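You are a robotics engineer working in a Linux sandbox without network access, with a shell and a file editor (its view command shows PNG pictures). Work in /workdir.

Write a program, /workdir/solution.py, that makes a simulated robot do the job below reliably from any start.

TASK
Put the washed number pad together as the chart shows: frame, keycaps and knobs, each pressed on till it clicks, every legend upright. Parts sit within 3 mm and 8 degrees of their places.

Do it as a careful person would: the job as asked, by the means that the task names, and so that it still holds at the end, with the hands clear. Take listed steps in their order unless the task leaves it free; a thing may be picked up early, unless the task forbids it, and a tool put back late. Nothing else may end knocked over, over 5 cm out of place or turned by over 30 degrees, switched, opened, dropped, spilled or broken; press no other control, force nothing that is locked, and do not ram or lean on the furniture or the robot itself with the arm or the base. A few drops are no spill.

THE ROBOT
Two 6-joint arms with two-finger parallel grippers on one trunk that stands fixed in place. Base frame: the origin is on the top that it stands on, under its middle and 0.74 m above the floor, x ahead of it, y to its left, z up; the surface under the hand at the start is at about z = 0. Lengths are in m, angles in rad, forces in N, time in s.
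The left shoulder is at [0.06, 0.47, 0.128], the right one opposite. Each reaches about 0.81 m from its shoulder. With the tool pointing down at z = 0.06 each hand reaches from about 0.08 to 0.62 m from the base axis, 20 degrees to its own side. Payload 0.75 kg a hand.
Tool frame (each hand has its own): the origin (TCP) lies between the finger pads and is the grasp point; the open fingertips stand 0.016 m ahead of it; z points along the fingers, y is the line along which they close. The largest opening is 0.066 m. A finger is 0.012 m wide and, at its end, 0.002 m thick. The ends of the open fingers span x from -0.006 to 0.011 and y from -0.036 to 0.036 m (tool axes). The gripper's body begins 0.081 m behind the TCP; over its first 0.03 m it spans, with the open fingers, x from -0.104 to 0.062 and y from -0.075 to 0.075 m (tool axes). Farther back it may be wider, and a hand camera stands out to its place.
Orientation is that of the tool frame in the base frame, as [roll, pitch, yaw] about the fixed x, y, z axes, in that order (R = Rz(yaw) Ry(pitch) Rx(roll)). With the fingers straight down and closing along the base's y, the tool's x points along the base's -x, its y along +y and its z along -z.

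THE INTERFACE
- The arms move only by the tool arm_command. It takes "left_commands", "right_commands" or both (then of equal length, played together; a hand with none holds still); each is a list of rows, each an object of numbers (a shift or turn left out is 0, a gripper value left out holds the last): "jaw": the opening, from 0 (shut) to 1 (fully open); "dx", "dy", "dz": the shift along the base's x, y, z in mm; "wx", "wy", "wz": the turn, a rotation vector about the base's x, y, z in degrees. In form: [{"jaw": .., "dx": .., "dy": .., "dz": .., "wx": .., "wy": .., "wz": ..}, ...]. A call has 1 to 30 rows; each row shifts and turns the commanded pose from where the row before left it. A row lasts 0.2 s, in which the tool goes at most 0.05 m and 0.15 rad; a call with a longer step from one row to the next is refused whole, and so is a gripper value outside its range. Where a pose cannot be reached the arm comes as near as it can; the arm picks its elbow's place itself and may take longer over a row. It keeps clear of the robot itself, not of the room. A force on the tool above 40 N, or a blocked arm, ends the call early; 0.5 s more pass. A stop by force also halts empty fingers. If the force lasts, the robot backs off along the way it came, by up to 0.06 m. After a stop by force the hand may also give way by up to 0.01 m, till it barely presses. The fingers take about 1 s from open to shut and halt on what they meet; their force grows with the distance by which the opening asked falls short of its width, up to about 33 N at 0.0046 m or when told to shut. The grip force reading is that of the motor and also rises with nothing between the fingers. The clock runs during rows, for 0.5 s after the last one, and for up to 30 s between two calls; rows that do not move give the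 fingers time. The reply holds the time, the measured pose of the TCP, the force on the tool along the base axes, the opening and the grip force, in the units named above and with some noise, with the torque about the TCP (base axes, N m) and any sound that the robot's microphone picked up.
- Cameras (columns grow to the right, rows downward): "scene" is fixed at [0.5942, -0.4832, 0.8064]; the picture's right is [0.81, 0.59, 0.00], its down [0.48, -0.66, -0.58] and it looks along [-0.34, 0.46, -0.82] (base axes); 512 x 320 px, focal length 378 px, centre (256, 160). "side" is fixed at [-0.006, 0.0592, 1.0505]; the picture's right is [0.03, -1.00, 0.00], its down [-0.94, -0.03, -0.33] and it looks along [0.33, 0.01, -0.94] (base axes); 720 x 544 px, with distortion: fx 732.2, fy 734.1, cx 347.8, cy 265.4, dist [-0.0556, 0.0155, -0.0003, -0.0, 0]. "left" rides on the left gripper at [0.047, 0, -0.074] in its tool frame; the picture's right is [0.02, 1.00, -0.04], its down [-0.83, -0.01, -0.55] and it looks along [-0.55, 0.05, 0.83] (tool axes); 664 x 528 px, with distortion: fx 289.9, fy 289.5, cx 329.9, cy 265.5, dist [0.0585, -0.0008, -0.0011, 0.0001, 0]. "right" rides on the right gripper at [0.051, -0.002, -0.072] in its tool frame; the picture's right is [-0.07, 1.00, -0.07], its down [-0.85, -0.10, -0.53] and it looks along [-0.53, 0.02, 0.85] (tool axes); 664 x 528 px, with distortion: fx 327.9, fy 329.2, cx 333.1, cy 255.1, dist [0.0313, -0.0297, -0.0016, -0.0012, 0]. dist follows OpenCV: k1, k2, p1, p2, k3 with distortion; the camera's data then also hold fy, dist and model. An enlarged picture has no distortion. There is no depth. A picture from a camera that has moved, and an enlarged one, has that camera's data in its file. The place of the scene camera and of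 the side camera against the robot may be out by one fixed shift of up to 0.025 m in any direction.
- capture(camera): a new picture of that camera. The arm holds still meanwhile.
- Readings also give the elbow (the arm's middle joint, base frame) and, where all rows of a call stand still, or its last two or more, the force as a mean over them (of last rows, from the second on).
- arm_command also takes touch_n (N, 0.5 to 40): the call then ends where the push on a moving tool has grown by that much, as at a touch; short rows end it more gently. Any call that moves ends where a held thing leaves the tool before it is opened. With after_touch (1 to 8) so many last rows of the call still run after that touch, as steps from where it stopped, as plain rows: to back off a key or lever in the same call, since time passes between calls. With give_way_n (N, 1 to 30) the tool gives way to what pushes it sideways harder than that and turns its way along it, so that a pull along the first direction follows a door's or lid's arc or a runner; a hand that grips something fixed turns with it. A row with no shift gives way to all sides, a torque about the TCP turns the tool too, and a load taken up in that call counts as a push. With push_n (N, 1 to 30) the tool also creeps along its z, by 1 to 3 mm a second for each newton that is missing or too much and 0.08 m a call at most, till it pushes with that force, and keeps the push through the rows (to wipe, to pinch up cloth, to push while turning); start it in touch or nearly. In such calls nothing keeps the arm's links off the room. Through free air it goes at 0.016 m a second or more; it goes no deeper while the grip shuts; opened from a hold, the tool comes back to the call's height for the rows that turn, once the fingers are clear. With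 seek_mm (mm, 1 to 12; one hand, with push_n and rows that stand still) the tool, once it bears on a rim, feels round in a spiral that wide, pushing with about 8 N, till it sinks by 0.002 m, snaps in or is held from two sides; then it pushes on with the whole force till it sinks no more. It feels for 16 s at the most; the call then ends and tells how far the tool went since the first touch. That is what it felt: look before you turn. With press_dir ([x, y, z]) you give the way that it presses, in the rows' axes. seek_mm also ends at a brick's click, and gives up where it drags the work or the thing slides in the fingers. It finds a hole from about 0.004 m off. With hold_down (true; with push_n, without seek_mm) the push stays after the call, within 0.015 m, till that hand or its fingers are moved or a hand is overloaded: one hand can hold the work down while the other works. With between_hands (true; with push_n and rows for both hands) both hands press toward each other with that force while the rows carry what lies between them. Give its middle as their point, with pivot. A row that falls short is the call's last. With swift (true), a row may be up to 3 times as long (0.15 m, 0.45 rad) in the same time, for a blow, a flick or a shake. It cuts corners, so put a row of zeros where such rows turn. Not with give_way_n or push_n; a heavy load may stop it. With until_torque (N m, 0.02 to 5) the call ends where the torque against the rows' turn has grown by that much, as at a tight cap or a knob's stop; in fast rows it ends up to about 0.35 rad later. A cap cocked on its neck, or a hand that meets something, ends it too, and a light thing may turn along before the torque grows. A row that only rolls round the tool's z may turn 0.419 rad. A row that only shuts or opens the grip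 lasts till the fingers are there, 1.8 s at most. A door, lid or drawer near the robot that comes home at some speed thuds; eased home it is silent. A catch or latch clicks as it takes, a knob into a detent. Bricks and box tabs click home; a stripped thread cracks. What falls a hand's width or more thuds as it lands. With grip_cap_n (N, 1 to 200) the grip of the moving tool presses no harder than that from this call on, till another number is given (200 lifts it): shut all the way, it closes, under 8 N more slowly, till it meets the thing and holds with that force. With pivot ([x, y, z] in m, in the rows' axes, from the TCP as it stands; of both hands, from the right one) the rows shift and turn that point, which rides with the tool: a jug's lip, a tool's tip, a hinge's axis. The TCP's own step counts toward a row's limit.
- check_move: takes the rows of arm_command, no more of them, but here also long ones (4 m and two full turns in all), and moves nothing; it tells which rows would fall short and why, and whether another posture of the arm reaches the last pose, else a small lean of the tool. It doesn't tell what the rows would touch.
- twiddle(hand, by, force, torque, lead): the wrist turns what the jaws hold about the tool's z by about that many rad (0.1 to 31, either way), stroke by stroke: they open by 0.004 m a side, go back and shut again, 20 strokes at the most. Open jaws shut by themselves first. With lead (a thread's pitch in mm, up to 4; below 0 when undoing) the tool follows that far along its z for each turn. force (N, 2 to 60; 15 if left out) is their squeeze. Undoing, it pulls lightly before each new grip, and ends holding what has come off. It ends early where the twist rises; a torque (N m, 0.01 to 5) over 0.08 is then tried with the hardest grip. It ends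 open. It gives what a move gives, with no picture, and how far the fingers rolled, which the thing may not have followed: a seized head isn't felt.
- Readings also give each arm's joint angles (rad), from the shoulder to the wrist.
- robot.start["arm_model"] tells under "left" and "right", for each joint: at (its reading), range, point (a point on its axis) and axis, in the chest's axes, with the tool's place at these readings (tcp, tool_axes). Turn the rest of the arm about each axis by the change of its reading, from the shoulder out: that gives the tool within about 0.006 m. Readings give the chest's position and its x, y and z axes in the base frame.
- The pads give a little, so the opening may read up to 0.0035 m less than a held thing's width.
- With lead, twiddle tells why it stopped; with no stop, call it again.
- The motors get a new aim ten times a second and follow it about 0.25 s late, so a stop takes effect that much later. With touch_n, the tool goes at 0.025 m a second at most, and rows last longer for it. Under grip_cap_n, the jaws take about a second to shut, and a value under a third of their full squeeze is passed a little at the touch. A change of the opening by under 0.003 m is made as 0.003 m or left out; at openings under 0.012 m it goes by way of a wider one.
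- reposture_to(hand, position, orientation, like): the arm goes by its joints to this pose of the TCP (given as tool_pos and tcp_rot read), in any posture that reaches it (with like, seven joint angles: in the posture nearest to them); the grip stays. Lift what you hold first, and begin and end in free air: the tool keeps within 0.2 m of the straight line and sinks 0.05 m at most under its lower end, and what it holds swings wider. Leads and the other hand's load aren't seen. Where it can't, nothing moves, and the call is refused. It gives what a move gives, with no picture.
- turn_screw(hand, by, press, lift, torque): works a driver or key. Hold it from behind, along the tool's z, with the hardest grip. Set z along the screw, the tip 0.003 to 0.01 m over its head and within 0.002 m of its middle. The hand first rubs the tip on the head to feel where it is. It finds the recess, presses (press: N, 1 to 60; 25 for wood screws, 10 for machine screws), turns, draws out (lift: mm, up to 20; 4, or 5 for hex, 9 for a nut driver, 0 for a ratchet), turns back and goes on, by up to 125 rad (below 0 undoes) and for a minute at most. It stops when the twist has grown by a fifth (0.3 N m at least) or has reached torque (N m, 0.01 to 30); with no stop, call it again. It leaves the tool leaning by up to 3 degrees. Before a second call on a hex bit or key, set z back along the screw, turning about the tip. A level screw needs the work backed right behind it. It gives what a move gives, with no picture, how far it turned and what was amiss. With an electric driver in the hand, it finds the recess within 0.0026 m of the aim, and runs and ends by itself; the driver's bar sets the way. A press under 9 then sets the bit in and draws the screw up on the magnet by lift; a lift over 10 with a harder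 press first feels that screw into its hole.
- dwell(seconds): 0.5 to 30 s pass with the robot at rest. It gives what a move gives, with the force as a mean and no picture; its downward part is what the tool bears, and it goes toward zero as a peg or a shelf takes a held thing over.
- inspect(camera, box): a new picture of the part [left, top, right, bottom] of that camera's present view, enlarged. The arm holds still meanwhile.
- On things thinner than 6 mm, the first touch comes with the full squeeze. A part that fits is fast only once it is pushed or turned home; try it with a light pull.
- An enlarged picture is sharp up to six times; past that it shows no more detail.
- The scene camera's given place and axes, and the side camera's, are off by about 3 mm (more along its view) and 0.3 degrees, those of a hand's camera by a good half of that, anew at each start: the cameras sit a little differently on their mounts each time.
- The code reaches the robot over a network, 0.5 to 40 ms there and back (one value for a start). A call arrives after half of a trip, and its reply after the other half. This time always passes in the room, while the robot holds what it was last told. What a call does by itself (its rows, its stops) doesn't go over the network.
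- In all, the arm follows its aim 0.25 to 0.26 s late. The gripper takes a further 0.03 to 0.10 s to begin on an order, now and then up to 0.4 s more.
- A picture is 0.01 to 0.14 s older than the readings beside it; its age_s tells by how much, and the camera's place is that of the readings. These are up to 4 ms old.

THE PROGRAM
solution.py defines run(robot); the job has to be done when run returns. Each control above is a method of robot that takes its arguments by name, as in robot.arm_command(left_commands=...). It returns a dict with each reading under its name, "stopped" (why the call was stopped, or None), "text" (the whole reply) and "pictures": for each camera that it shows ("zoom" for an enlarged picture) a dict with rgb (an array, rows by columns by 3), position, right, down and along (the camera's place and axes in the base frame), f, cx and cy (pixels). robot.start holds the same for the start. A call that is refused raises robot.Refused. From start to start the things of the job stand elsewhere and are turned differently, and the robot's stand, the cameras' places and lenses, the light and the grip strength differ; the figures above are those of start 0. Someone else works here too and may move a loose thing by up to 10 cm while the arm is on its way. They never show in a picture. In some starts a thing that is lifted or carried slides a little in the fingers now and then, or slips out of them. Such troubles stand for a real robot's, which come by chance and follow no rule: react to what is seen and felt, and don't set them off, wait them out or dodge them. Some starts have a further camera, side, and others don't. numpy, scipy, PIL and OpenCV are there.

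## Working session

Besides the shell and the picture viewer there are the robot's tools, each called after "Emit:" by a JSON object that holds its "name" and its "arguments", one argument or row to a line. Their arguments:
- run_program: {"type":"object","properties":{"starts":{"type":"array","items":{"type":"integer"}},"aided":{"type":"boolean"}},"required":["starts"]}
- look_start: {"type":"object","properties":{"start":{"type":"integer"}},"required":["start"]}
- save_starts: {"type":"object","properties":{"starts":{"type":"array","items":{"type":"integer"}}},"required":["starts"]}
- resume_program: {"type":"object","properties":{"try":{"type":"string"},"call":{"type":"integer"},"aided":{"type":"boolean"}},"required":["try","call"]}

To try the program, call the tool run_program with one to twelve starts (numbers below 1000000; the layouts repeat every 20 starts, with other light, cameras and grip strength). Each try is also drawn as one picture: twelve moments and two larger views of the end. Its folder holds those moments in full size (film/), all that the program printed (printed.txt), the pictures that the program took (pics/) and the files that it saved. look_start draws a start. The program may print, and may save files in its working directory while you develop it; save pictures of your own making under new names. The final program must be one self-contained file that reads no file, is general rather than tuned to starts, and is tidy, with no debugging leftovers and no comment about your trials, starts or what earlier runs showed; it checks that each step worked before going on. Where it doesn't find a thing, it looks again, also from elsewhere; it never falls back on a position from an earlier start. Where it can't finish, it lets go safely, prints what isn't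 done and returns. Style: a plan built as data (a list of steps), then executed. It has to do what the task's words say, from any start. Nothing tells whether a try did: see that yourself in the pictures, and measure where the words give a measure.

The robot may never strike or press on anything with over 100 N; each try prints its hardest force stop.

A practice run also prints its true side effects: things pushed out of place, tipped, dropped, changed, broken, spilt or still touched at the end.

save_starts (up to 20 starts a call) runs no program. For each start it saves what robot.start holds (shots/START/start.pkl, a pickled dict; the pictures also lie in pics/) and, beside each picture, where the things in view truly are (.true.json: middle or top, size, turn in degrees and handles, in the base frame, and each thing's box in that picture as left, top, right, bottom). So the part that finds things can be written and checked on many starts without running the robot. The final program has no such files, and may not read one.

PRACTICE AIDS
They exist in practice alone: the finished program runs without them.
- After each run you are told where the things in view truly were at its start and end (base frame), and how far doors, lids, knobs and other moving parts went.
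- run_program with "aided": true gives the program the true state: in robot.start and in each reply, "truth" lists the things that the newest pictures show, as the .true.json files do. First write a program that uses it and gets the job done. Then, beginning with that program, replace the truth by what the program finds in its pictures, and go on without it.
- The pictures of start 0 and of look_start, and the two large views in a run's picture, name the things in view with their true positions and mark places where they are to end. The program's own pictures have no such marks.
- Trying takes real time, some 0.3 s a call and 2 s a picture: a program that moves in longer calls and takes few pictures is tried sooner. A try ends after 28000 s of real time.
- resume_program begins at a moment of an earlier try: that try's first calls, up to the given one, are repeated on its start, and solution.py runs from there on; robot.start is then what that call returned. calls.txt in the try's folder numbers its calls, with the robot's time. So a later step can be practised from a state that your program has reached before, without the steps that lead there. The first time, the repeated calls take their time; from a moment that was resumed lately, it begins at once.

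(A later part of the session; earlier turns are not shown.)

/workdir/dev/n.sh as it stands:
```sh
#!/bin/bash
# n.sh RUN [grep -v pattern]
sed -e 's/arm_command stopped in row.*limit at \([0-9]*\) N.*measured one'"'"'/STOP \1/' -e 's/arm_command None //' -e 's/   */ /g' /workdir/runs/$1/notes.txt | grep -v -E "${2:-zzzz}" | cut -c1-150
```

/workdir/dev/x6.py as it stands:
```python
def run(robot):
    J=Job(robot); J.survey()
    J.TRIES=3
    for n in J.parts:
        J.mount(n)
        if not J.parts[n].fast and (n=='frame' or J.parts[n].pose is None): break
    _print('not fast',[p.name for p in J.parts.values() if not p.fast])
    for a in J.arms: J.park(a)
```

Emit:
{"name": "run_program", "arguments": {
  "starts": [2,4,10,16,17,18]
}}

```text
start 2: the program ran to its end; ended at 102 s after 115 calls; force stops 0; side effects: none; picture: runs/014_start2/film.png
truly, at the start (base frame, m): number pad middle [0.286, 0.012, 0.014], turned -98.0 degrees; top frame middle [0.316, 0.204, -0.001], turned -90.0 degrees; num lock keycap middle [0.203, -0.305, 0.001], turned 77.0 degrees; divide keycap middle [0.268, 0.091, 0.001], turned -104.0 degrees; times keycap middle [0.377, -0.023, 0.001], turned 168.0 degrees; minus keycap middle [0.254, -0.211, 0.001], turned -48.0 degrees; seven keycap middle [0.128, 0.08, 0.001], turned 42.0 degrees; eight keycap middle [0.183, -0.069, 0.001], turned 166.0 degrees; nine keycap middle [0.223, 0.099, 0.001], turned -131.0 degrees; plus keycap middle [0.152, -0.339, 0.001], turned -137.0 degrees; four keycap middle [0.108, -0.196, 0.001], turned 61.0 degrees; five keycap middle [0.249, -0.16, 0.001], turned 61.0 degrees; six keycap middle [0.047, 0.321, 0.001], turned -150.0 degrees; one keycap middle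 [0.075, -0.036, 0.001], turned -141.0 degrees; two keycap middle [0.312, -0.124, 0.001], turned 20.0 degrees; three keycap middle [0.235, 0.377, 0.001], turned 15.0 degrees
truly, at the end (base frame, m): number pad middle [0.286, 0.012, 0.014], turned -98.0 degrees; top frame middle [0.316, 0.204, -0.001], turned -90.0 degrees; num lock keycap middle [0.203, -0.305, 0.001], turned 77.0 degrees; divide keycap middle [0.268, 0.091, 0.001], turned -104.0 degrees; times keycap middle [0.377, -0.023, 0.001], turned 168.0 degrees; minus keycap middle [0.254, -0.211, 0.001], turned -48.0 degrees; seven keycap middle [0.128, 0.08, 0.001], turned 42.0 degrees; eight keycap middle [0.183, -0.069, 0.001], turned 166.0 degrees; nine keycap middle [0.223, 0.099, 0.001], turned -131.0 degrees; plus keycap middle [0.152, -0.339, 0.001], turned -137.0 degrees; four keycap middle [0.108, -0.196, 0.001], turned 61.0 degrees; five keycap middle [0.249, -0.16, 0.001], turned 61.0 degrees; six keycap middle [0.047, 0.321, 0.001], turned -150.0 degrees; one keycap middle [0.075, -0.036, 0.001], turned -141.0 degrees; two keycap middle [0.312, -0.124, 0.001], turned 20.0 degrees; three keycap middle [0.235, 0.377, 0.001], turned 15.0 degrees

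start 4: the program ran to its end; ended at 104 s after 115 calls; force stops 0; side effects: none; picture: runs/014_start4/film.png
truly, at the start (base frame, m): number pad middle [0.198, -0.027, 0.014], turned 105.0 degrees; top frame middle [0.289, 0.126, 0.0], turned -79.0 degrees; num lock keycap middle [0.152, -0.139, 0.002], turned -42.0 degrees; divide keycap middle [0.369, 0.022, 0.002], turned -162.0 degrees; times keycap middle [0.213, 0.346, 0.002], turned 71.0 degrees; minus keycap middle [0.239, 0.295, 0.002], turned -11.0 degrees; seven keycap middle [0.204, -0.318, 0.002], turned -177.0 degrees; eight keycap middle [0.223, -0.263, 0.002], turned -175.0 degrees; nine keycap middle [0.367, -0.111, 0.002], turned -131.0 degrees; plus keycap middle [0.206, -0.405, 0.002], turned 90.0 degrees; four keycap middle [0.303, -0.109, 0.002], turned 173.0 degrees; five keycap middle [0.386, -0.311, 0.002], turned -9.0 degrees; six keycap middle [0.334, -0.129, 0.002], turned 85.0 degrees; one keycap middle [0.094, -0.248, 0.002], turned -166.0 degrees; two keycap middle [0.178, 0.23, 0.002], turned 43.0 degrees; three keycap middle [0.319, 0.038, 0.002], turned 89.0 degrees
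truly, at the end (base frame, m): number pad middle [0.198, -0.027, 0.014], turned 105.0 degrees; top frame middle [0.289, 0.126, 0.0], turned -79.0 degrees; num lock keycap middle [0.152, -0.139, 0.002], turned -42.0 degrees; divide keycap middle [0.369, 0.022, 0.002], turned -162.0 degrees; times keycap middle [0.213, 0.346, 0.002], turned 71.0 degrees; minus keycap middle [0.239, 0.295, 0.002], turned -11.0 degrees; seven keycap middle [0.204, -0.318, 0.002], turned -177.0 degrees; eight keycap middle [0.223, -0.263, 0.002], turned -175.0 degrees; nine keycap middle [0.367, -0.111, 0.002], turned -131.0 degrees; plus keycap middle [0.206, -0.405, 0.002], turned 90.0 degrees; four keycap middle [0.303, -0.109, 0.002], turned 173.0 degrees; five keycap middle [0.386, -0.311, 0.002], turned -9.0 degrees; six keycap middle [0.334, -0.129, 0.002], turned 85.0 degrees; one keycap middle [0.094, -0.248, 0.002], turned -166.0 degrees; two keycap middle [0.178, 0.23, 0.002], turned 43.0 degrees; three keycap middle [0.319, 0.038, 0.002], turned 89.0 degrees

start 10: the program ran to its end; ended at 101 s after 115 calls; force stops 0; side effects: none; picture: runs/014_start10/film.png
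truly, at the start (base frame, m): number pad middle [0.304, -0.05, 0.017], turned -92.0 degrees; top frame middle [0.333, 0.098, 0.002], turned -161.0 degrees; num lock keycap middle [0.174, -0.326, 0.004], turned -9.0 degrees; divide keycap middle [0.339, -0.402, 0.004], turned -58.0 degrees; times keycap middle [0.162, 0.163, 0.004], turned 14.0 degrees; minus keycap middle [0.184, -0.124, 0.004], turned 90.0 degrees; seven keycap middle [0.233, -0.416, 0.004], turned 25.0 degrees; eight keycap middle [0.456, -0.413, 0.004], turned 78.0 degrees; nine keycap middle [0.331, -0.209, 0.004], turned 127.0 degrees; plus keycap middle [0.181, 0.341, 0.004], turned 53.0 degrees; four keycap middle [0.265, -0.125, 0.004], turned -37.0 degrees; five keycap middle [0.229, 0.03, 0.004], turned -150.0 degrees; six keycap middle [0.12, 0.259, 0.004], turned 70.0 degrees; one keycap middle [0.094, -0.129, 0.004], turned -57.0 degrees; two keycap middle [0.154, 0.023, 0.004], turned 36.0 degrees; three keycap middle [0.173, 0.209, 0.004], turned -112.0 degrees
truly, at the end (base frame, m): number pad middle [0.304, -0.05, 0.017], turned -92.0 degrees; top frame middle [0.333, 0.098, 0.002], turned -161.0 degrees; num lock keycap middle [0.174, -0.326, 0.004], turned -9.0 degrees; divide keycap middle [0.339, -0.402, 0.004], turned -58.0 degrees; times keycap middle [0.162, 0.163, 0.004], turned 14.0 degrees; minus keycap middle [0.184, -0.124, 0.004], turned 90.0 degrees; seven keycap middle [0.233, -0.416, 0.004], turned 25.0 degrees; eight keycap middle [0.456, -0.413, 0.004], turned 78.0 degrees; nine keycap middle [0.331, -0.209, 0.004], turned 127.0 degrees; plus keycap middle [0.181, 0.341, 0.004], turned 53.0 degrees; four keycap middle [0.265, -0.125, 0.004], turned -37.0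 degrees; five keycap middle [0.229, 0.03, 0.004], turned -150.0 degrees; six keycap middle [0.12, 0.259, 0.004], turned 70.0 degrees; one keycap middle [0.094, -0.129, 0.004], turned -57.0 degrees; two keycap middle [0.154, 0.023, 0.004], turned 36.0 degrees; three keycap middle [0.173, 0.209, 0.004], turned -112.0 degrees

start 16: the program ran to its end; ended at 105 s after 115 calls; force stops 0; side effects: none; picture: runs/014_start16/film.png
truly, at the start (base frame, m): number pad middle [0.254, -0.015, 0.011], turned -96.0 degrees; top frame middle [0.243, 0.157, -0.004], turned 87.0 degrees; num lock keycap middle [0.163, 0.073, -0.002], turned 122.0 degrees; divide keycap middle [0.083, -0.344, -0.002], turned 168.0 degrees; times keycap middle [0.185, 0.304, -0.002], turned -167.0 degrees; minus keycap middle [0.072, -0.254, -0.002], turned 10.0 degrees; seven keycap middle [0.164, -0.285, -0.002], turned 15.0 degrees; eight keycap middle [0.011, 0.078, -0.002], turned -177.0 degrees; nine keycap middle [0.287, -0.208, -0.002], turned -71.0 degrees; plus keycap middle [0.343, 0.128, -0.002], turned -3.0 degrees; four keycap middle [0.284, -0.161, -0.002], turned -69.0 degrees; five keycap middle [0.295, -0.328, -0.002], turned 112.0 degrees; six keycap middle [0.222, -0.242, -0.002], turned -64.0 degrees; one keycap middle [0.169, -0.213, -0.002], turned 131.0 degrees; two keycap middle [0.151, -0.154, -0.002], turned 70.0 degrees; three keycap middle [0.004, -0.174, -0.002], turned -54.0 degrees
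truly, at the end (base frame, m): number pad middle [0.254, -0.015, 0.011], turned -96.0 degrees; top frame middle [0.243, 0.157, -0.004], turned 87.0 degrees; num lock keycap middle [0.163, 0.073, -0.002], turned 122.0 degrees; divide keycap middle [0.083, -0.344, -0.002], turned 168.0 degrees; times keycap middle [0.185, 0.304, -0.002], turned -167.0 degrees; minus keycap middle [0.072, -0.254, -0.002], turned 10.0 degrees; seven keycap middle [0.164, -0.285, -0.002], turned 15.0 degrees; eight keycap middle [0.011, 0.078, -0.002], turned -177.0 degrees; nine keycap middle [0.287, -0.208, -0.002], turned -71.0 degrees; plus keycap middle [0.343, 0.128, -0.002], turned -3.0 degrees; four keycap middle [0.284, -0.161, -0.002], turned -69.0 degrees; five keycap middle [0.295, -0.328, -0.002], turned 112.0 degrees; six keycap middle [0.222, -0.242, -0.002], turned -64.0 degrees; one keycap middle [0.169, -0.213, -0.002], turned 131.0 degrees; two keycap middle [0.151, -0.154, -0.002], turned 70.0 degrees; three keycap middle [0.004, -0.174, -0.002], turned -54.0 degrees

start 17: the program ran to its end; ended at 102 s after 115 calls; force stops 0; side effects: none; picture: runs/014_start17/film.png
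truly, at the start (base frame, m): number pad middle [0.355, -0.02, 0.01], turned 83.0 degrees; top frame middle [0.257, 0.216, -0.005], turned -180.0 degrees; num lock keycap middle [0.371, 0.293, -0.003], turned 110.0 degrees; divide keycap middle [0.23, -0.33, -0.003], turned -45.0 degrees; times keycap middle [0.331, -0.12, -0.003], turned 97.0 degrees; minus keycap middle [0.245, -0.009, -0.003], turned 128.0 degrees; seven keycap middle [0.142, -0.024, -0.003], turned -127.0 degrees; eight keycap middle [0.257, -0.424, -0.003], turned 53.0 degrees; nine keycap middle [0.086, -0.07, -0.003], turned -42.0 degrees; plus keycap middle [0.358, -0.169, -0.003], turned -15.0 degrees; four keycap middle [0.176, 0.003, -0.003], turned 30.0 degrees; five keycap middle [0.141, -0.3, -0.003], turned -126.0 degrees; six keycap middle [0.386, 0.186, -0.003], turned -166.0 degrees; one keycap middle [0.142, 0.212, -0.003], turned -41.0 degrees; two keycap middle [0.365, -0.33, -0.003], turned -16.0 degrees; three keycap middle [0.392, 0.366, -0.003], turned 66.0 degrees
truly, at the end (base frame, m): number pad middle [0.355, -0.02, 0.01], turned 83.0 degrees; top frame middle [0.257, 0.216, -0.005], turned -180.0 degrees; num lock keycap middle [0.371, 0.293, -0.003], turned 110.0 degrees; divide keycap middle [0.23, -0.33, -0.003], turned -45.0 degrees; times keycap middle [0.331, -0.12, -0.003], turned 97.0 degrees; minus keycap middle [0.245, -0.009, -0.003], turned 128.0 degrees; seven keycap middle [0.142, -0.024, -0.003], turned -127.0 degrees; eight keycap middle [0.257, -0.424, -0.003], turned 53.0 degrees; nine keycap middle [0.086, -0.07, -0.003], turned -42.0 degrees; plus keycap middle [0.358, -0.169, -0.003], turned -15.0 degrees; four keycap middle [0.176, 0.003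, -0.003], turned 30.0 degrees; five keycap middle [0.141, -0.3, -0.003], turned -126.0 degrees; six keycap middle [0.386, 0.186, -0.003], turned -166.0 degrees; one keycap middle [0.142, 0.212, -0.003], turned -41.0 degrees; two keycap middle [0.365, -0.33, -0.003], turned -16.0 degrees; three keycap middle [0.392, 0.366, -0.003], turned 66.0 degrees

start 18: the program ran to its end; ended at 102 s after 115 calls; force stops 0; side effects: none; picture: runs/014_start18/film.png
truly, at the start (base frame, m): number pad middle [0.263, -0.015, 0.017], turned -88.0 degrees; top frame middle [0.071, 0.159, 0.002], turned 170.0 degrees; num lock keycap middle [0.333, 0.196, 0.004], turned -4.0 degrees; divide keycap middle [0.204, -0.155, 0.004], turned 125.0 degrees; times keycap middle [0.138, 0.048, 0.004], turned 31.0 degrees; minus keycap middle [0.328, 0.074, 0.004], turned 14.0 degrees; seven keycap middle [0.172, -0.195, 0.004], turned -102.0 degrees; eight keycap middle [0.081, 0.026, 0.004], turned -110.0 degrees; nine keycap middle [0.274, -0.196, 0.004], turned -76.0 degrees; plus keycap middle [0.358, -0.072, 0.004], turned 163.0 degrees; four keycap middle [0.031, -0.231, 0.004], turned -168.0 degrees; five keycap middle [0.248, -0.333, 0.004], turned 88.0 degrees; six keycap middle [0.019, 0.277, 0.004], turned 122.0 degrees; one keycap middle [0.332, -0.125, 0.004], turned 126.0 degrees; two keycap middle [0.17, 0.33, 0.004], turned 54.0 degrees; three keycap middle [0.094, -0.16, 0.004], turned 142.0 degrees
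truly, at the end (base frame, m): number pad middle [0.263, -0.015, 0.017], turned -88.0 degrees; top frame middle [0.071, 0.159, 0.002], turned 170.0 degrees; num lock keycap middle [0.333, 0.196, 0.004], turned -4.0 degrees; divide keycap middle [0.204, -0.155, 0.004], turned 125.0 degrees; times keycap middle [0.138, 0.048, 0.004], turned 31.0 degrees; minus keycap middle [0.328, 0.074, 0.004], turned 14.0 degrees; seven keycap middle [0.172, -0.195, 0.004], turned -102.0 degrees; eight keycap middle [0.081, 0.026, 0.004], turned -110.0 degrees; nine keycap middle [0.274, -0.196, 0.004], turned -76.0 degrees; plus keycap middle [0.358, -0.072, 0.004], turned 163.0 degrees; four keycap middle [0.031, -0.231, 0.004], turned -168.0 degrees; five keycap middle [0.248, -0.333, 0.004], turned 88.0 degrees; six keycap middle [0.019, 0.277, 0.004], turned 122.0 degrees; one keycap middle [0.332, -0.125, 0.004], turned 126.0 degrees; two keycap middle [0.17, 0.33, 0.004], turned 54.0 degrees; three keycap middle [0.094, -0.16, 0.004], turned 142.0 degrees
```

```bash
cd /workdir && ls && wc -l src/*.py dev/x6.py dev/dbg.py && cat mk.sh && bash dev/n.sh 014_start2 | tail -30
```

```text
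__pycache__
dev
mk.sh
mont.py
pics
runs
shots
solution.py
src
start0
v
   87 src/a_geom.py
   41 src/b_hand.py
  209 src/c_view.py
  214 src/d_aparts.py
  259 src/d_arm.py
   81 src/e_room.py
  117 src/f_survey.py
  206 src/g_bench.py
  306 src/h_job.py
    8 dev/x6.py
   85 dev/dbg.py
 1613 total
#!/bin/bash
# mk.sh extra files...
cd /workdir; cat src/[a-y]*_*.py "$@" dev/dbg.py > solution.py; python3 -m py_compile solution.py
 self.advance(part)
 ~~~~~~~~~~~~^^^^^^
 File "solution.py", line 1499, in advance
 grip, spot = self.choose(part)
 ~~~~~~~~~~~^^^^^^
 File "solution.py", line 1586, in g
 r=f(self,*a,**k)
 File "solution.py", line 1292, in choose
 grips = self.grips(part)
 File "solution.py", line 1262, in grips
 grip = Grip(arm, point + abs(np.sin(lean)) * part.lean_rise * UP, yaw + skew * DEG, lean, width)
 ^^^^^^^^^^^^^^
AttributeError: 'Frame' object has no attribute 'lean_rise'

[115] !! File "solution.py", line 1515, in mount
 self.advance(part)
 ~~~~~~~~~~~~^^^^^^
 File "solution.py", line 1499, in advance
 grip, spot = self.choose(part)
 ~~~~~~~~~~~^^^^^^
 File "solution.py", line 1586, in g
 r=f(self,*a,**k)
 File "solution.py", line 1292, in choose
 grips = self.grips(part)
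 File "solution.py", line 1262, in grips
 grip = Grip(arm, point + abs(np.sin(lean)) * part.lean_rise * UP, yaw + skew * DEG, lean, width)
 ^^^^^^^^^^^^^^
AttributeError: 'Frame' object has no attribute 'lean_rise'

[115] real 155.33 cpu 28.93
```

```bash
cd /workdir && cat src/a_geom.py src/b_hand.py src/c_view.py
```

```text
import base64
import zlib

import cv2
import numpy as np
from scipy.optimize import least_squares
from scipy.spatial.transform import Rotation

MM = 0.001
DEG = np.pi / 180
UP = np.array([0.0, 0.0, 1.0])


# ---------------------------------------------------------------- poses

def rot(vector):
    return cv2.Rodrigues(np.asarray(vector, float))[0]


def rotvec(R):
    return Rotation.from_matrix(R).as_rotvec()


def rz(angle):
    return rot([0, 0, angle])


def pose(R=np.eye(3), p=(0, 0, 0)):
    T = np.eye(4)
    T[:3, :3], T[:3, 3] = R, p
    return T


def shift(x=0.0, y=0.0, z=0.0):
    return pose(p=(x, y, z))


def inv(T):
    return pose(T[:3, :3].T, -T[:3, :3].T @ T[:3, 3])


def act(T, points):
    return np.asarray(points, float) @ T[:3, :3].T + T[:3, 3]


def norm(v):
    return np.linalg.norm(v, axis=-1)


def unit(v):
    return v / np.maximum(norm(v), 1e-12)[..., None]


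def wrap(angle, period=2 * np.pi):
    return (angle + period / 2) % period - period / 2


def yaw_of(T):
    return np.arctan2(T[1, 0] - T[0, 1], T[0, 0] + T[1, 1])


def tilt_of(T):
    return np.arccos(np.clip(abs(T[2, 2]), 0, 1))


def turned(T, angle):
    return pose(rz(angle) @ T[:3, :3], T[:3, 3])


def level(T):
    return pose(rz(yaw_of(T)), T[:3, 3])


def ring(radius, z=0.0, centre=(0, 0), n=16):
    a = np.arange(n) * 2 * np.pi / n
    return np.c_[centre[0] + radius * np.cos(a), centre[1] + radius * np.sin(a), np.full(n, z)]


def oblong(x0, x1, y0, y1, z):
    return np.array([[x0, y0, z], [x1, y0, z], [x1, y1, z], [x0, y1, z]], float)


def from_box(points, corners):
    """How far points lie outside the box round these corners, seen from above; below zero inside it."""
    return np.maximum(corners.min(0) - points, points - corners.max(0))[..., :2].max(-1)


# ---------------------------------------------------------------- the hand

WIDE = 66 * MM
TIP = np.array([2.5, 0, 16]) * MM
SQUEEZE = 2.3 * MM
HAND = np.vstack([np.linspace(a, b, 4) * [1, side, 1] * MM for side in (1, -1) for a, b in (
    ((-6, 18, 16), (-25, 60, -66)), ((11, 18, 16), (28, 60, -66)), ((-28, 77, -69), (30, 77, -69)),
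    ((-28, 77, -81), (-104, 32, -81)), ((30, 77, -69), (66, 22, -62)), ((-104, 0, -81), (-104, 32, -125)),
    ((-28, 77, -110), (-45, 45, -200)), ((62, 45, -110), (45, 45, -200)))])


def fingertips(gap):
    """The edges of the fingertips that the hand's camera sees against the room, in the tool frame."""
    near, far, outer = np.array([[9.3, -0.15, 16], [-1.1, -0.15, 16], [9.3, 1.45, 16]]) * MM + [0, gap / 2, 0]
    back = np.array([[-2.7, 0.85, -12], [2.7, 4.5, -12]]) * MM
    shape = Shape()
    for side in ([1, 1, 1], [1, -1, 1]):
        shape.add(np.array([near, far, near, outer]) * side,
                  np.array([far, far + back[0], outer, outer + back[1]]) * side, -UP, -UP)
    return shape


def finger_hulls(gap):
    points = np.array([[10, -0.7, 16], [-1.8, -0.7, 16], [10, 2, 16], [22, 21, -34], [27, 60, -45],
                       [-23, 3, -69], [0, 60, -69]]) * MM + [0, gap / 2, 0]
    return points, points * [1, -1, 1]


def hold(point, yaw, lean=0.0):
    """The tool pose with the fingertips at a point, pointing down, leaning about the line along which they close."""
    return pose(rz(yaw) @ rot([0, np.pi + lean, 0]), point) @ shift(*-TIP)


def above(T):
    return shift(z=14 * MM) @ T


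def hover(T):
    return shift(z=18 * MM) @ T @ shift(z=-12 * MM)


# ---------------------------------------------------------------- fitting edge models to pictures

class Shape:
    """Edges, each with the normals of the two faces that meet in it, and blocks that may hide them."""

    def __init__(self):
        self.ends, self.faces, self.smooth = np.zeros((0, 2, 3)), np.zeros((0, 2, 3)), np.zeros(0, bool)
        self.blocks = np.zeros((0, 2, 4, 3))

    def add(self, a, b, face=UP, other=UP, smooth=False):
        a, b, face, other = np.broadcast_arrays(a, b, face, other)
        self.ends = np.r_[self.ends, np.stack([a, b], 1)]
        self.faces = np.r_[self.faces, np.stack([face, other], 1)]
        self.smooth = np.r_[self.smooth, np.full(len(a), smooth)]
        return self

    def loop(self, points):
        return self.add(points, np.roll(points, -1, 0))

    def wall(self, low, high, smooth=False):
        """The wall between two loops: anticlockwise round a solid, clockwise round a hole."""
        out = unit(np.cross(np.roll(low, -1, 0) - low, high - low))
        self.add(high, np.roll(high, -1, 0), out, UP).add(low, np.roll(low, -1, 0), out, -UP)
        return self.add(low, high, out, np.roll(out, 1, 0), smooth)

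    def block(self, low, high):
        self.blocks = np.r_[self.blocks, [[low, high]]]
        return self

    def join(self, other, offset):
        self.blocks = np.r_[self.blocks, other.blocks + offset]
        return self.add(*np.swapaxes(other.ends + offset, 0, 1), *np.swapaxes(other.faces, 0, 1), other.smooth)

    def hides(self, points, eye):
        low, high = self.blocks[:, 0], self.blocks[:, 1]
        sides = unit(np.cross(np.roll(low, -1, 1) - low, high - low))
        normals = np.concatenate([sides, np.broadcast_to([-UP, UP], (len(low), 2, 3))], 1)
        levels = (normals * np.concatenate([low, low[:, :1], high[:, :1]], 1)).sum(2) - 0.15 * MM
        rates = normals @ (eye - points).T + 1e-12
        crossings = (levels[..., None] - normals @ points.T) / rates
        return (np.where(rates < 0, crossings, 0).max(1, initial=0) < np.where(rates > 0, crossings, 1).min(1)).any(0)

    def seen_from(self, eye):
        front = (self.faces * unit(eye - self.ends.mean(1))[:, None]).sum(2) > 0
        return self.ends[np.where(self.smooth, front[:, 0] != front[:, 1], front.any(1))]


class View:
    """An undistorted picture. `pose` is its camera's; `clear` marks the pixels that the hand doesn't hide."""

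    def __init__(self, picture, camera):
        self.rgb = cv2.GaussianBlur(np.asarray(picture["rgb"], np.float32), (0, 0), 0.7)
        self.tone = np.sqrt(self.rgb + 4)
        self.f, self.c = picture["f"], np.array([picture["cx"], picture["cy"]])
        self.pose = camera
        self.clear = np.ones(self.rgb.shape[:2], np.uint8)

    def project(self, points):
        X = act(inv(self.pose), points)
        return X[..., :2] / np.maximum(X[..., 2:], 1e-3) * self.f + self.c

    def rays(self, pixels):
        xy = (np.asarray(pixels, float) - self.c) / self.f
        return np.concatenate([xy, np.ones_like(xy[..., :1])], -1) @ self.pose[:3, :3].T

    def on_plane(self, pixels, z):
        rays = self.rays(pixels)
        return self.pose[:3, 3] + rays * (z - self.pose[2, 3]) / np.minimum(rays[..., 2:], -1e-3)

    def hide(self, points):
        hull = cv2.convexHull(np.clip(self.project(points), -2e4, 2e4).astype(np.int32))
        cv2.fillConvexPoly(self.clear, hull, 0)

    def shows(self, points):
        return sample(self.clear, self.project(points).reshape(1, -1, 2), cv2.BORDER_CONSTANT)[0] > 0

    def flat(self, T, half, size):
        """The square of that half width in the xy plane of T, as seen from straight above."""
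        u = ((np.arange(size) + 0.5) / size * 2 - 1) * half
        x, y = np.meshgrid(u, -u)
        return sample(self.rgb, self.project(act(T, np.dstack([x, y, 0 * x]))))

    def pieces(self, shape, T, length):
        """The edges of a shape that show here, cut into pieces about that many pixels long."""
        eye = act(inv(T), self.pose[:3, 3])
        ends = shape.seen_from(eye)
        px = self.project(act(T, ends))
        count = np.clip(np.round(norm(px[:, 1] - px[:, 0]) / length), 1, 80).astype(int)
        edge = np.repeat(np.arange(len(ends)), count)
        index = np.concatenate([np.arange(n) for n in count])
        u = (index[:, None] + [0.1, 0.9]) / count[edge, None]
        cut = ends[edge, :1] + u[..., None] * (ends[edge, 1:] - ends[edge, :1])
        return cut[self.shows(act(T, cut)).reshape(-1, 2).all(1) & ~shape.hides(cut.mean(1), eye)]

    def edges_near(self, px, reach):
        """Looks across each piece for an edge: its place, its normal and its strength."""
        along = px[:, 1] - px[:, 0]
        normal = unit(along)[:, ::-1] * [1, -1]
        steps = np.arange(-reach - 2, reach + 3)
        across = steps[None, :, None] * normal[:, None]
        profile = np.mean([sample(self.tone, (px[:, 0] + u * along)[:, None] + across)
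                           for u in np.linspace(0, 1, 9)], 0)
        slope = norm(profile[:, 2:] - profile[:, :-2])
        left, mid, right = slope[:, :-2], slope[:, 1:-1], slope[:, 2:]
        merit = np.sqrt(mid) * (mid >= left) * (mid >= right) / (1 + (steps[2:-2] / reach) ** 2)
        best = np.arange(len(px)), merit.argmax(1)
        bend = np.minimum(left[best] - 2 * mid[best] + right[best], -1e-6)
        offset = best[1] - reach + np.clip(0.5 * (left[best] - right[best]) / bend, -1, 1)
        return px.mean(1) + offset[:, None] * normal, normal, mid[best] * (merit[best] > 0)


def sample(image, pixels, border=cv2.BORDER_REPLICATE):
    pixels = np.clip(pixels, -3e4, 3e4).astype(np.float32)
    return cv2.remap(image, pixels[..., 0], pixels[..., 1], cv2.INTER_LINEAR, borderMode=border)


def nudged(T, x):
    return T @ pose(rot(x[3:]), x[:3])


def fit(views, shape, T, spread, reaches=(8, 4, 2, 2), prior=None):
    """Moves a shape onto the edges in the views.

    `spread` says how far the pose may be off `prior` (x, y, z and three turns, in its own axes).
    Returns the pose and the share of the shape's edges that was found.
    """
    prior = T if prior is None else prior
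    share = 0.0
    for reach in reaches:
        marks = []
        for view in views:
            cut = view.pieces(shape, T, 18)
            if len(cut):
                edges = view.edges_near(view.project(act(T, cut)), reach)
                marks.append((view, cut.mean(1), *edges, norm(cut[:, 1] - cut[:, 0])))
        if not marks:
            return T, 0.0
        strength, length = (np.concatenate([mark[k] for mark in marks]) for k in (4, 5))
        pixel = norm(T[:3, 3] - views[0].pose[:3, 3]) / views[0].f
        trust = np.minimum(strength / 0.4, 1) ** 2 * np.minimum(length / (10 * pixel), 1)

        def misses(T):
            off = inv(prior) @ T
            edges = [((view.project(act(T, P)) - at) * normal).sum(1) for view, P, at, normal, *_ in marks]
            return np.concatenate(edges + [np.r_[off[:3, 3], rotvec(off[:3, :3])] / spread])

        for scale in (0.6, 0.35, 0.25, 0.25):
            miss = misses(T)
            J = np.array([misses(nudged(T, d)) - miss for d in np.eye(6) * 1e-6]).T / 1e-6
            weight = np.r_[trust / (1 + (miss[:-6] / (scale * reach)) ** 2), np.ones(6)]
            T = nudged(T, -np.linalg.solve(J.T * weight @ J, J.T * weight @ miss))
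        found = (abs(misses(T)[:-6]) < 0.6 * reach) & (strength > 0.12)
        share = length[found].sum() / max(length.sum(), 1.2 * norm(np.ptp(shape.ends, axis=(0, 1))) / 2)
    return T, share


def hunt(view, shape, poses, radius, grain=0.45 * MM):
    """Slides the outline of each pose over the picture. Returns (score, shift in pixels, pose), best first."""
    depth = act(inv(view.pose), act(poses[0], shape.ends.mean((0, 1))))[2]
    k = min(1.0, depth / view.f / grain)
    small = cv2.GaussianBlur(cv2.resize(view.tone, None, fx=k, fy=k, interpolation=cv2.INTER_AREA), (0, 0), 0.8)
    r = int(radius * view.f * k / depth) + 1
    gx, gy = (np.pad(cv2.Sobel(small, -1, *d, ksize=1), ((r + 2,) * 2, (r + 2,) * 2, (0, 0))) for d in ((1, 0), (0, 1)))
    found = []
    for T in poses:
        px = (view.project(act(T, view.pieces(shape, T, 22 / k))) + 0.5) * k - 0.5
        score, total = np.zeros((2 * r + 1, 2 * r + 1), np.float32), 1e-6
        for a, b in px:
            length = float(norm(b - a))
            spots = np.round(np.linspace(a, b, int(length / 4) + 2)).astype(int) + 2
            sx, sy = (sum(g[y:y + 2 * r + 1, x:x + 2 * r + 1] for x, y in spots) for g in (gx, gy))
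            tx, ty = (float(t) / len(spots) for t in unit(b - a))
            power = cv2.transform((sx * ty - sy * tx) ** 2, np.ones((1, 3))) ** 0.5
            score += length * power / (power + 0.35)
            total += length
        _, best, _, at = cv2.minMaxLoc(score)
        found.append((best / total, (np.array(at) - r) / k, T))
    return sorted(found, key=lambda item: -item[0])


def slid(view, T, pixels, height=0.0):
    """The pose moved level so that its point at that height shifts by so many pixels."""
    point = act(T, [0, 0, height])
    return shift(*(view.on_plane(view.project(point) + pixels, point[2]) - point)) @ T


def farther(view, T, factor):
    return shift(*(factor - 1) * (T[:3, 3] - view.pose[:3, 3])) @ T


def locate(view, shape, T, yaws, radius, depth_doubt=0.0, tilt_doubt=0.01):
    """Finds a shape within `radius` of T, turned by one of `yaws`. Returns its pose and the share of edges found."""
    middle, size = shape.ends.mean((0, 1))[2], norm(shape.ends).max()
    depths = 1 + 0.04 * np.arange(-round(depth_doubt / 0.04), round(depth_doubt / 0.04) + 1)
    grain = np.clip(radius / 30, 0.45 * MM, max(size / 70, 0.6 * MM))
    rough = hunt(view, shape, [farther(view, turned(T, a), d) for a in yaws for d in depths], radius, grain)
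    results = []
    for _, pixels, T in rough[:3]:
        T = slid(view, T, pixels, middle)
        near = [farther(view, turned(T, a * DEG), d) for a in (-2, 0, 2) for d in (0.96, 0.98, 1, 1.02, 1.04)]
        _, pixels, T = hunt(view, shape, near, 3 * grain, 0.6 * grain)[0]
        reach = int(np.clip((0.4 * MM + size / 80) * view.f / norm(T[:3, 3] - view.pose[:3, 3]), 2, 9))
        spread = np.array([0.005, 0.005, 0.005, tilt_doubt, tilt_doubt, 0.1])
        results.append(fit([view], shape, slid(view, T, pixels, middle), spread, [max(2, reach // n) for n in (1, 2, 3)]))
        if results[-1][1] > 0.8:
            break
    return max(results, key=lambda result: result[1])
```

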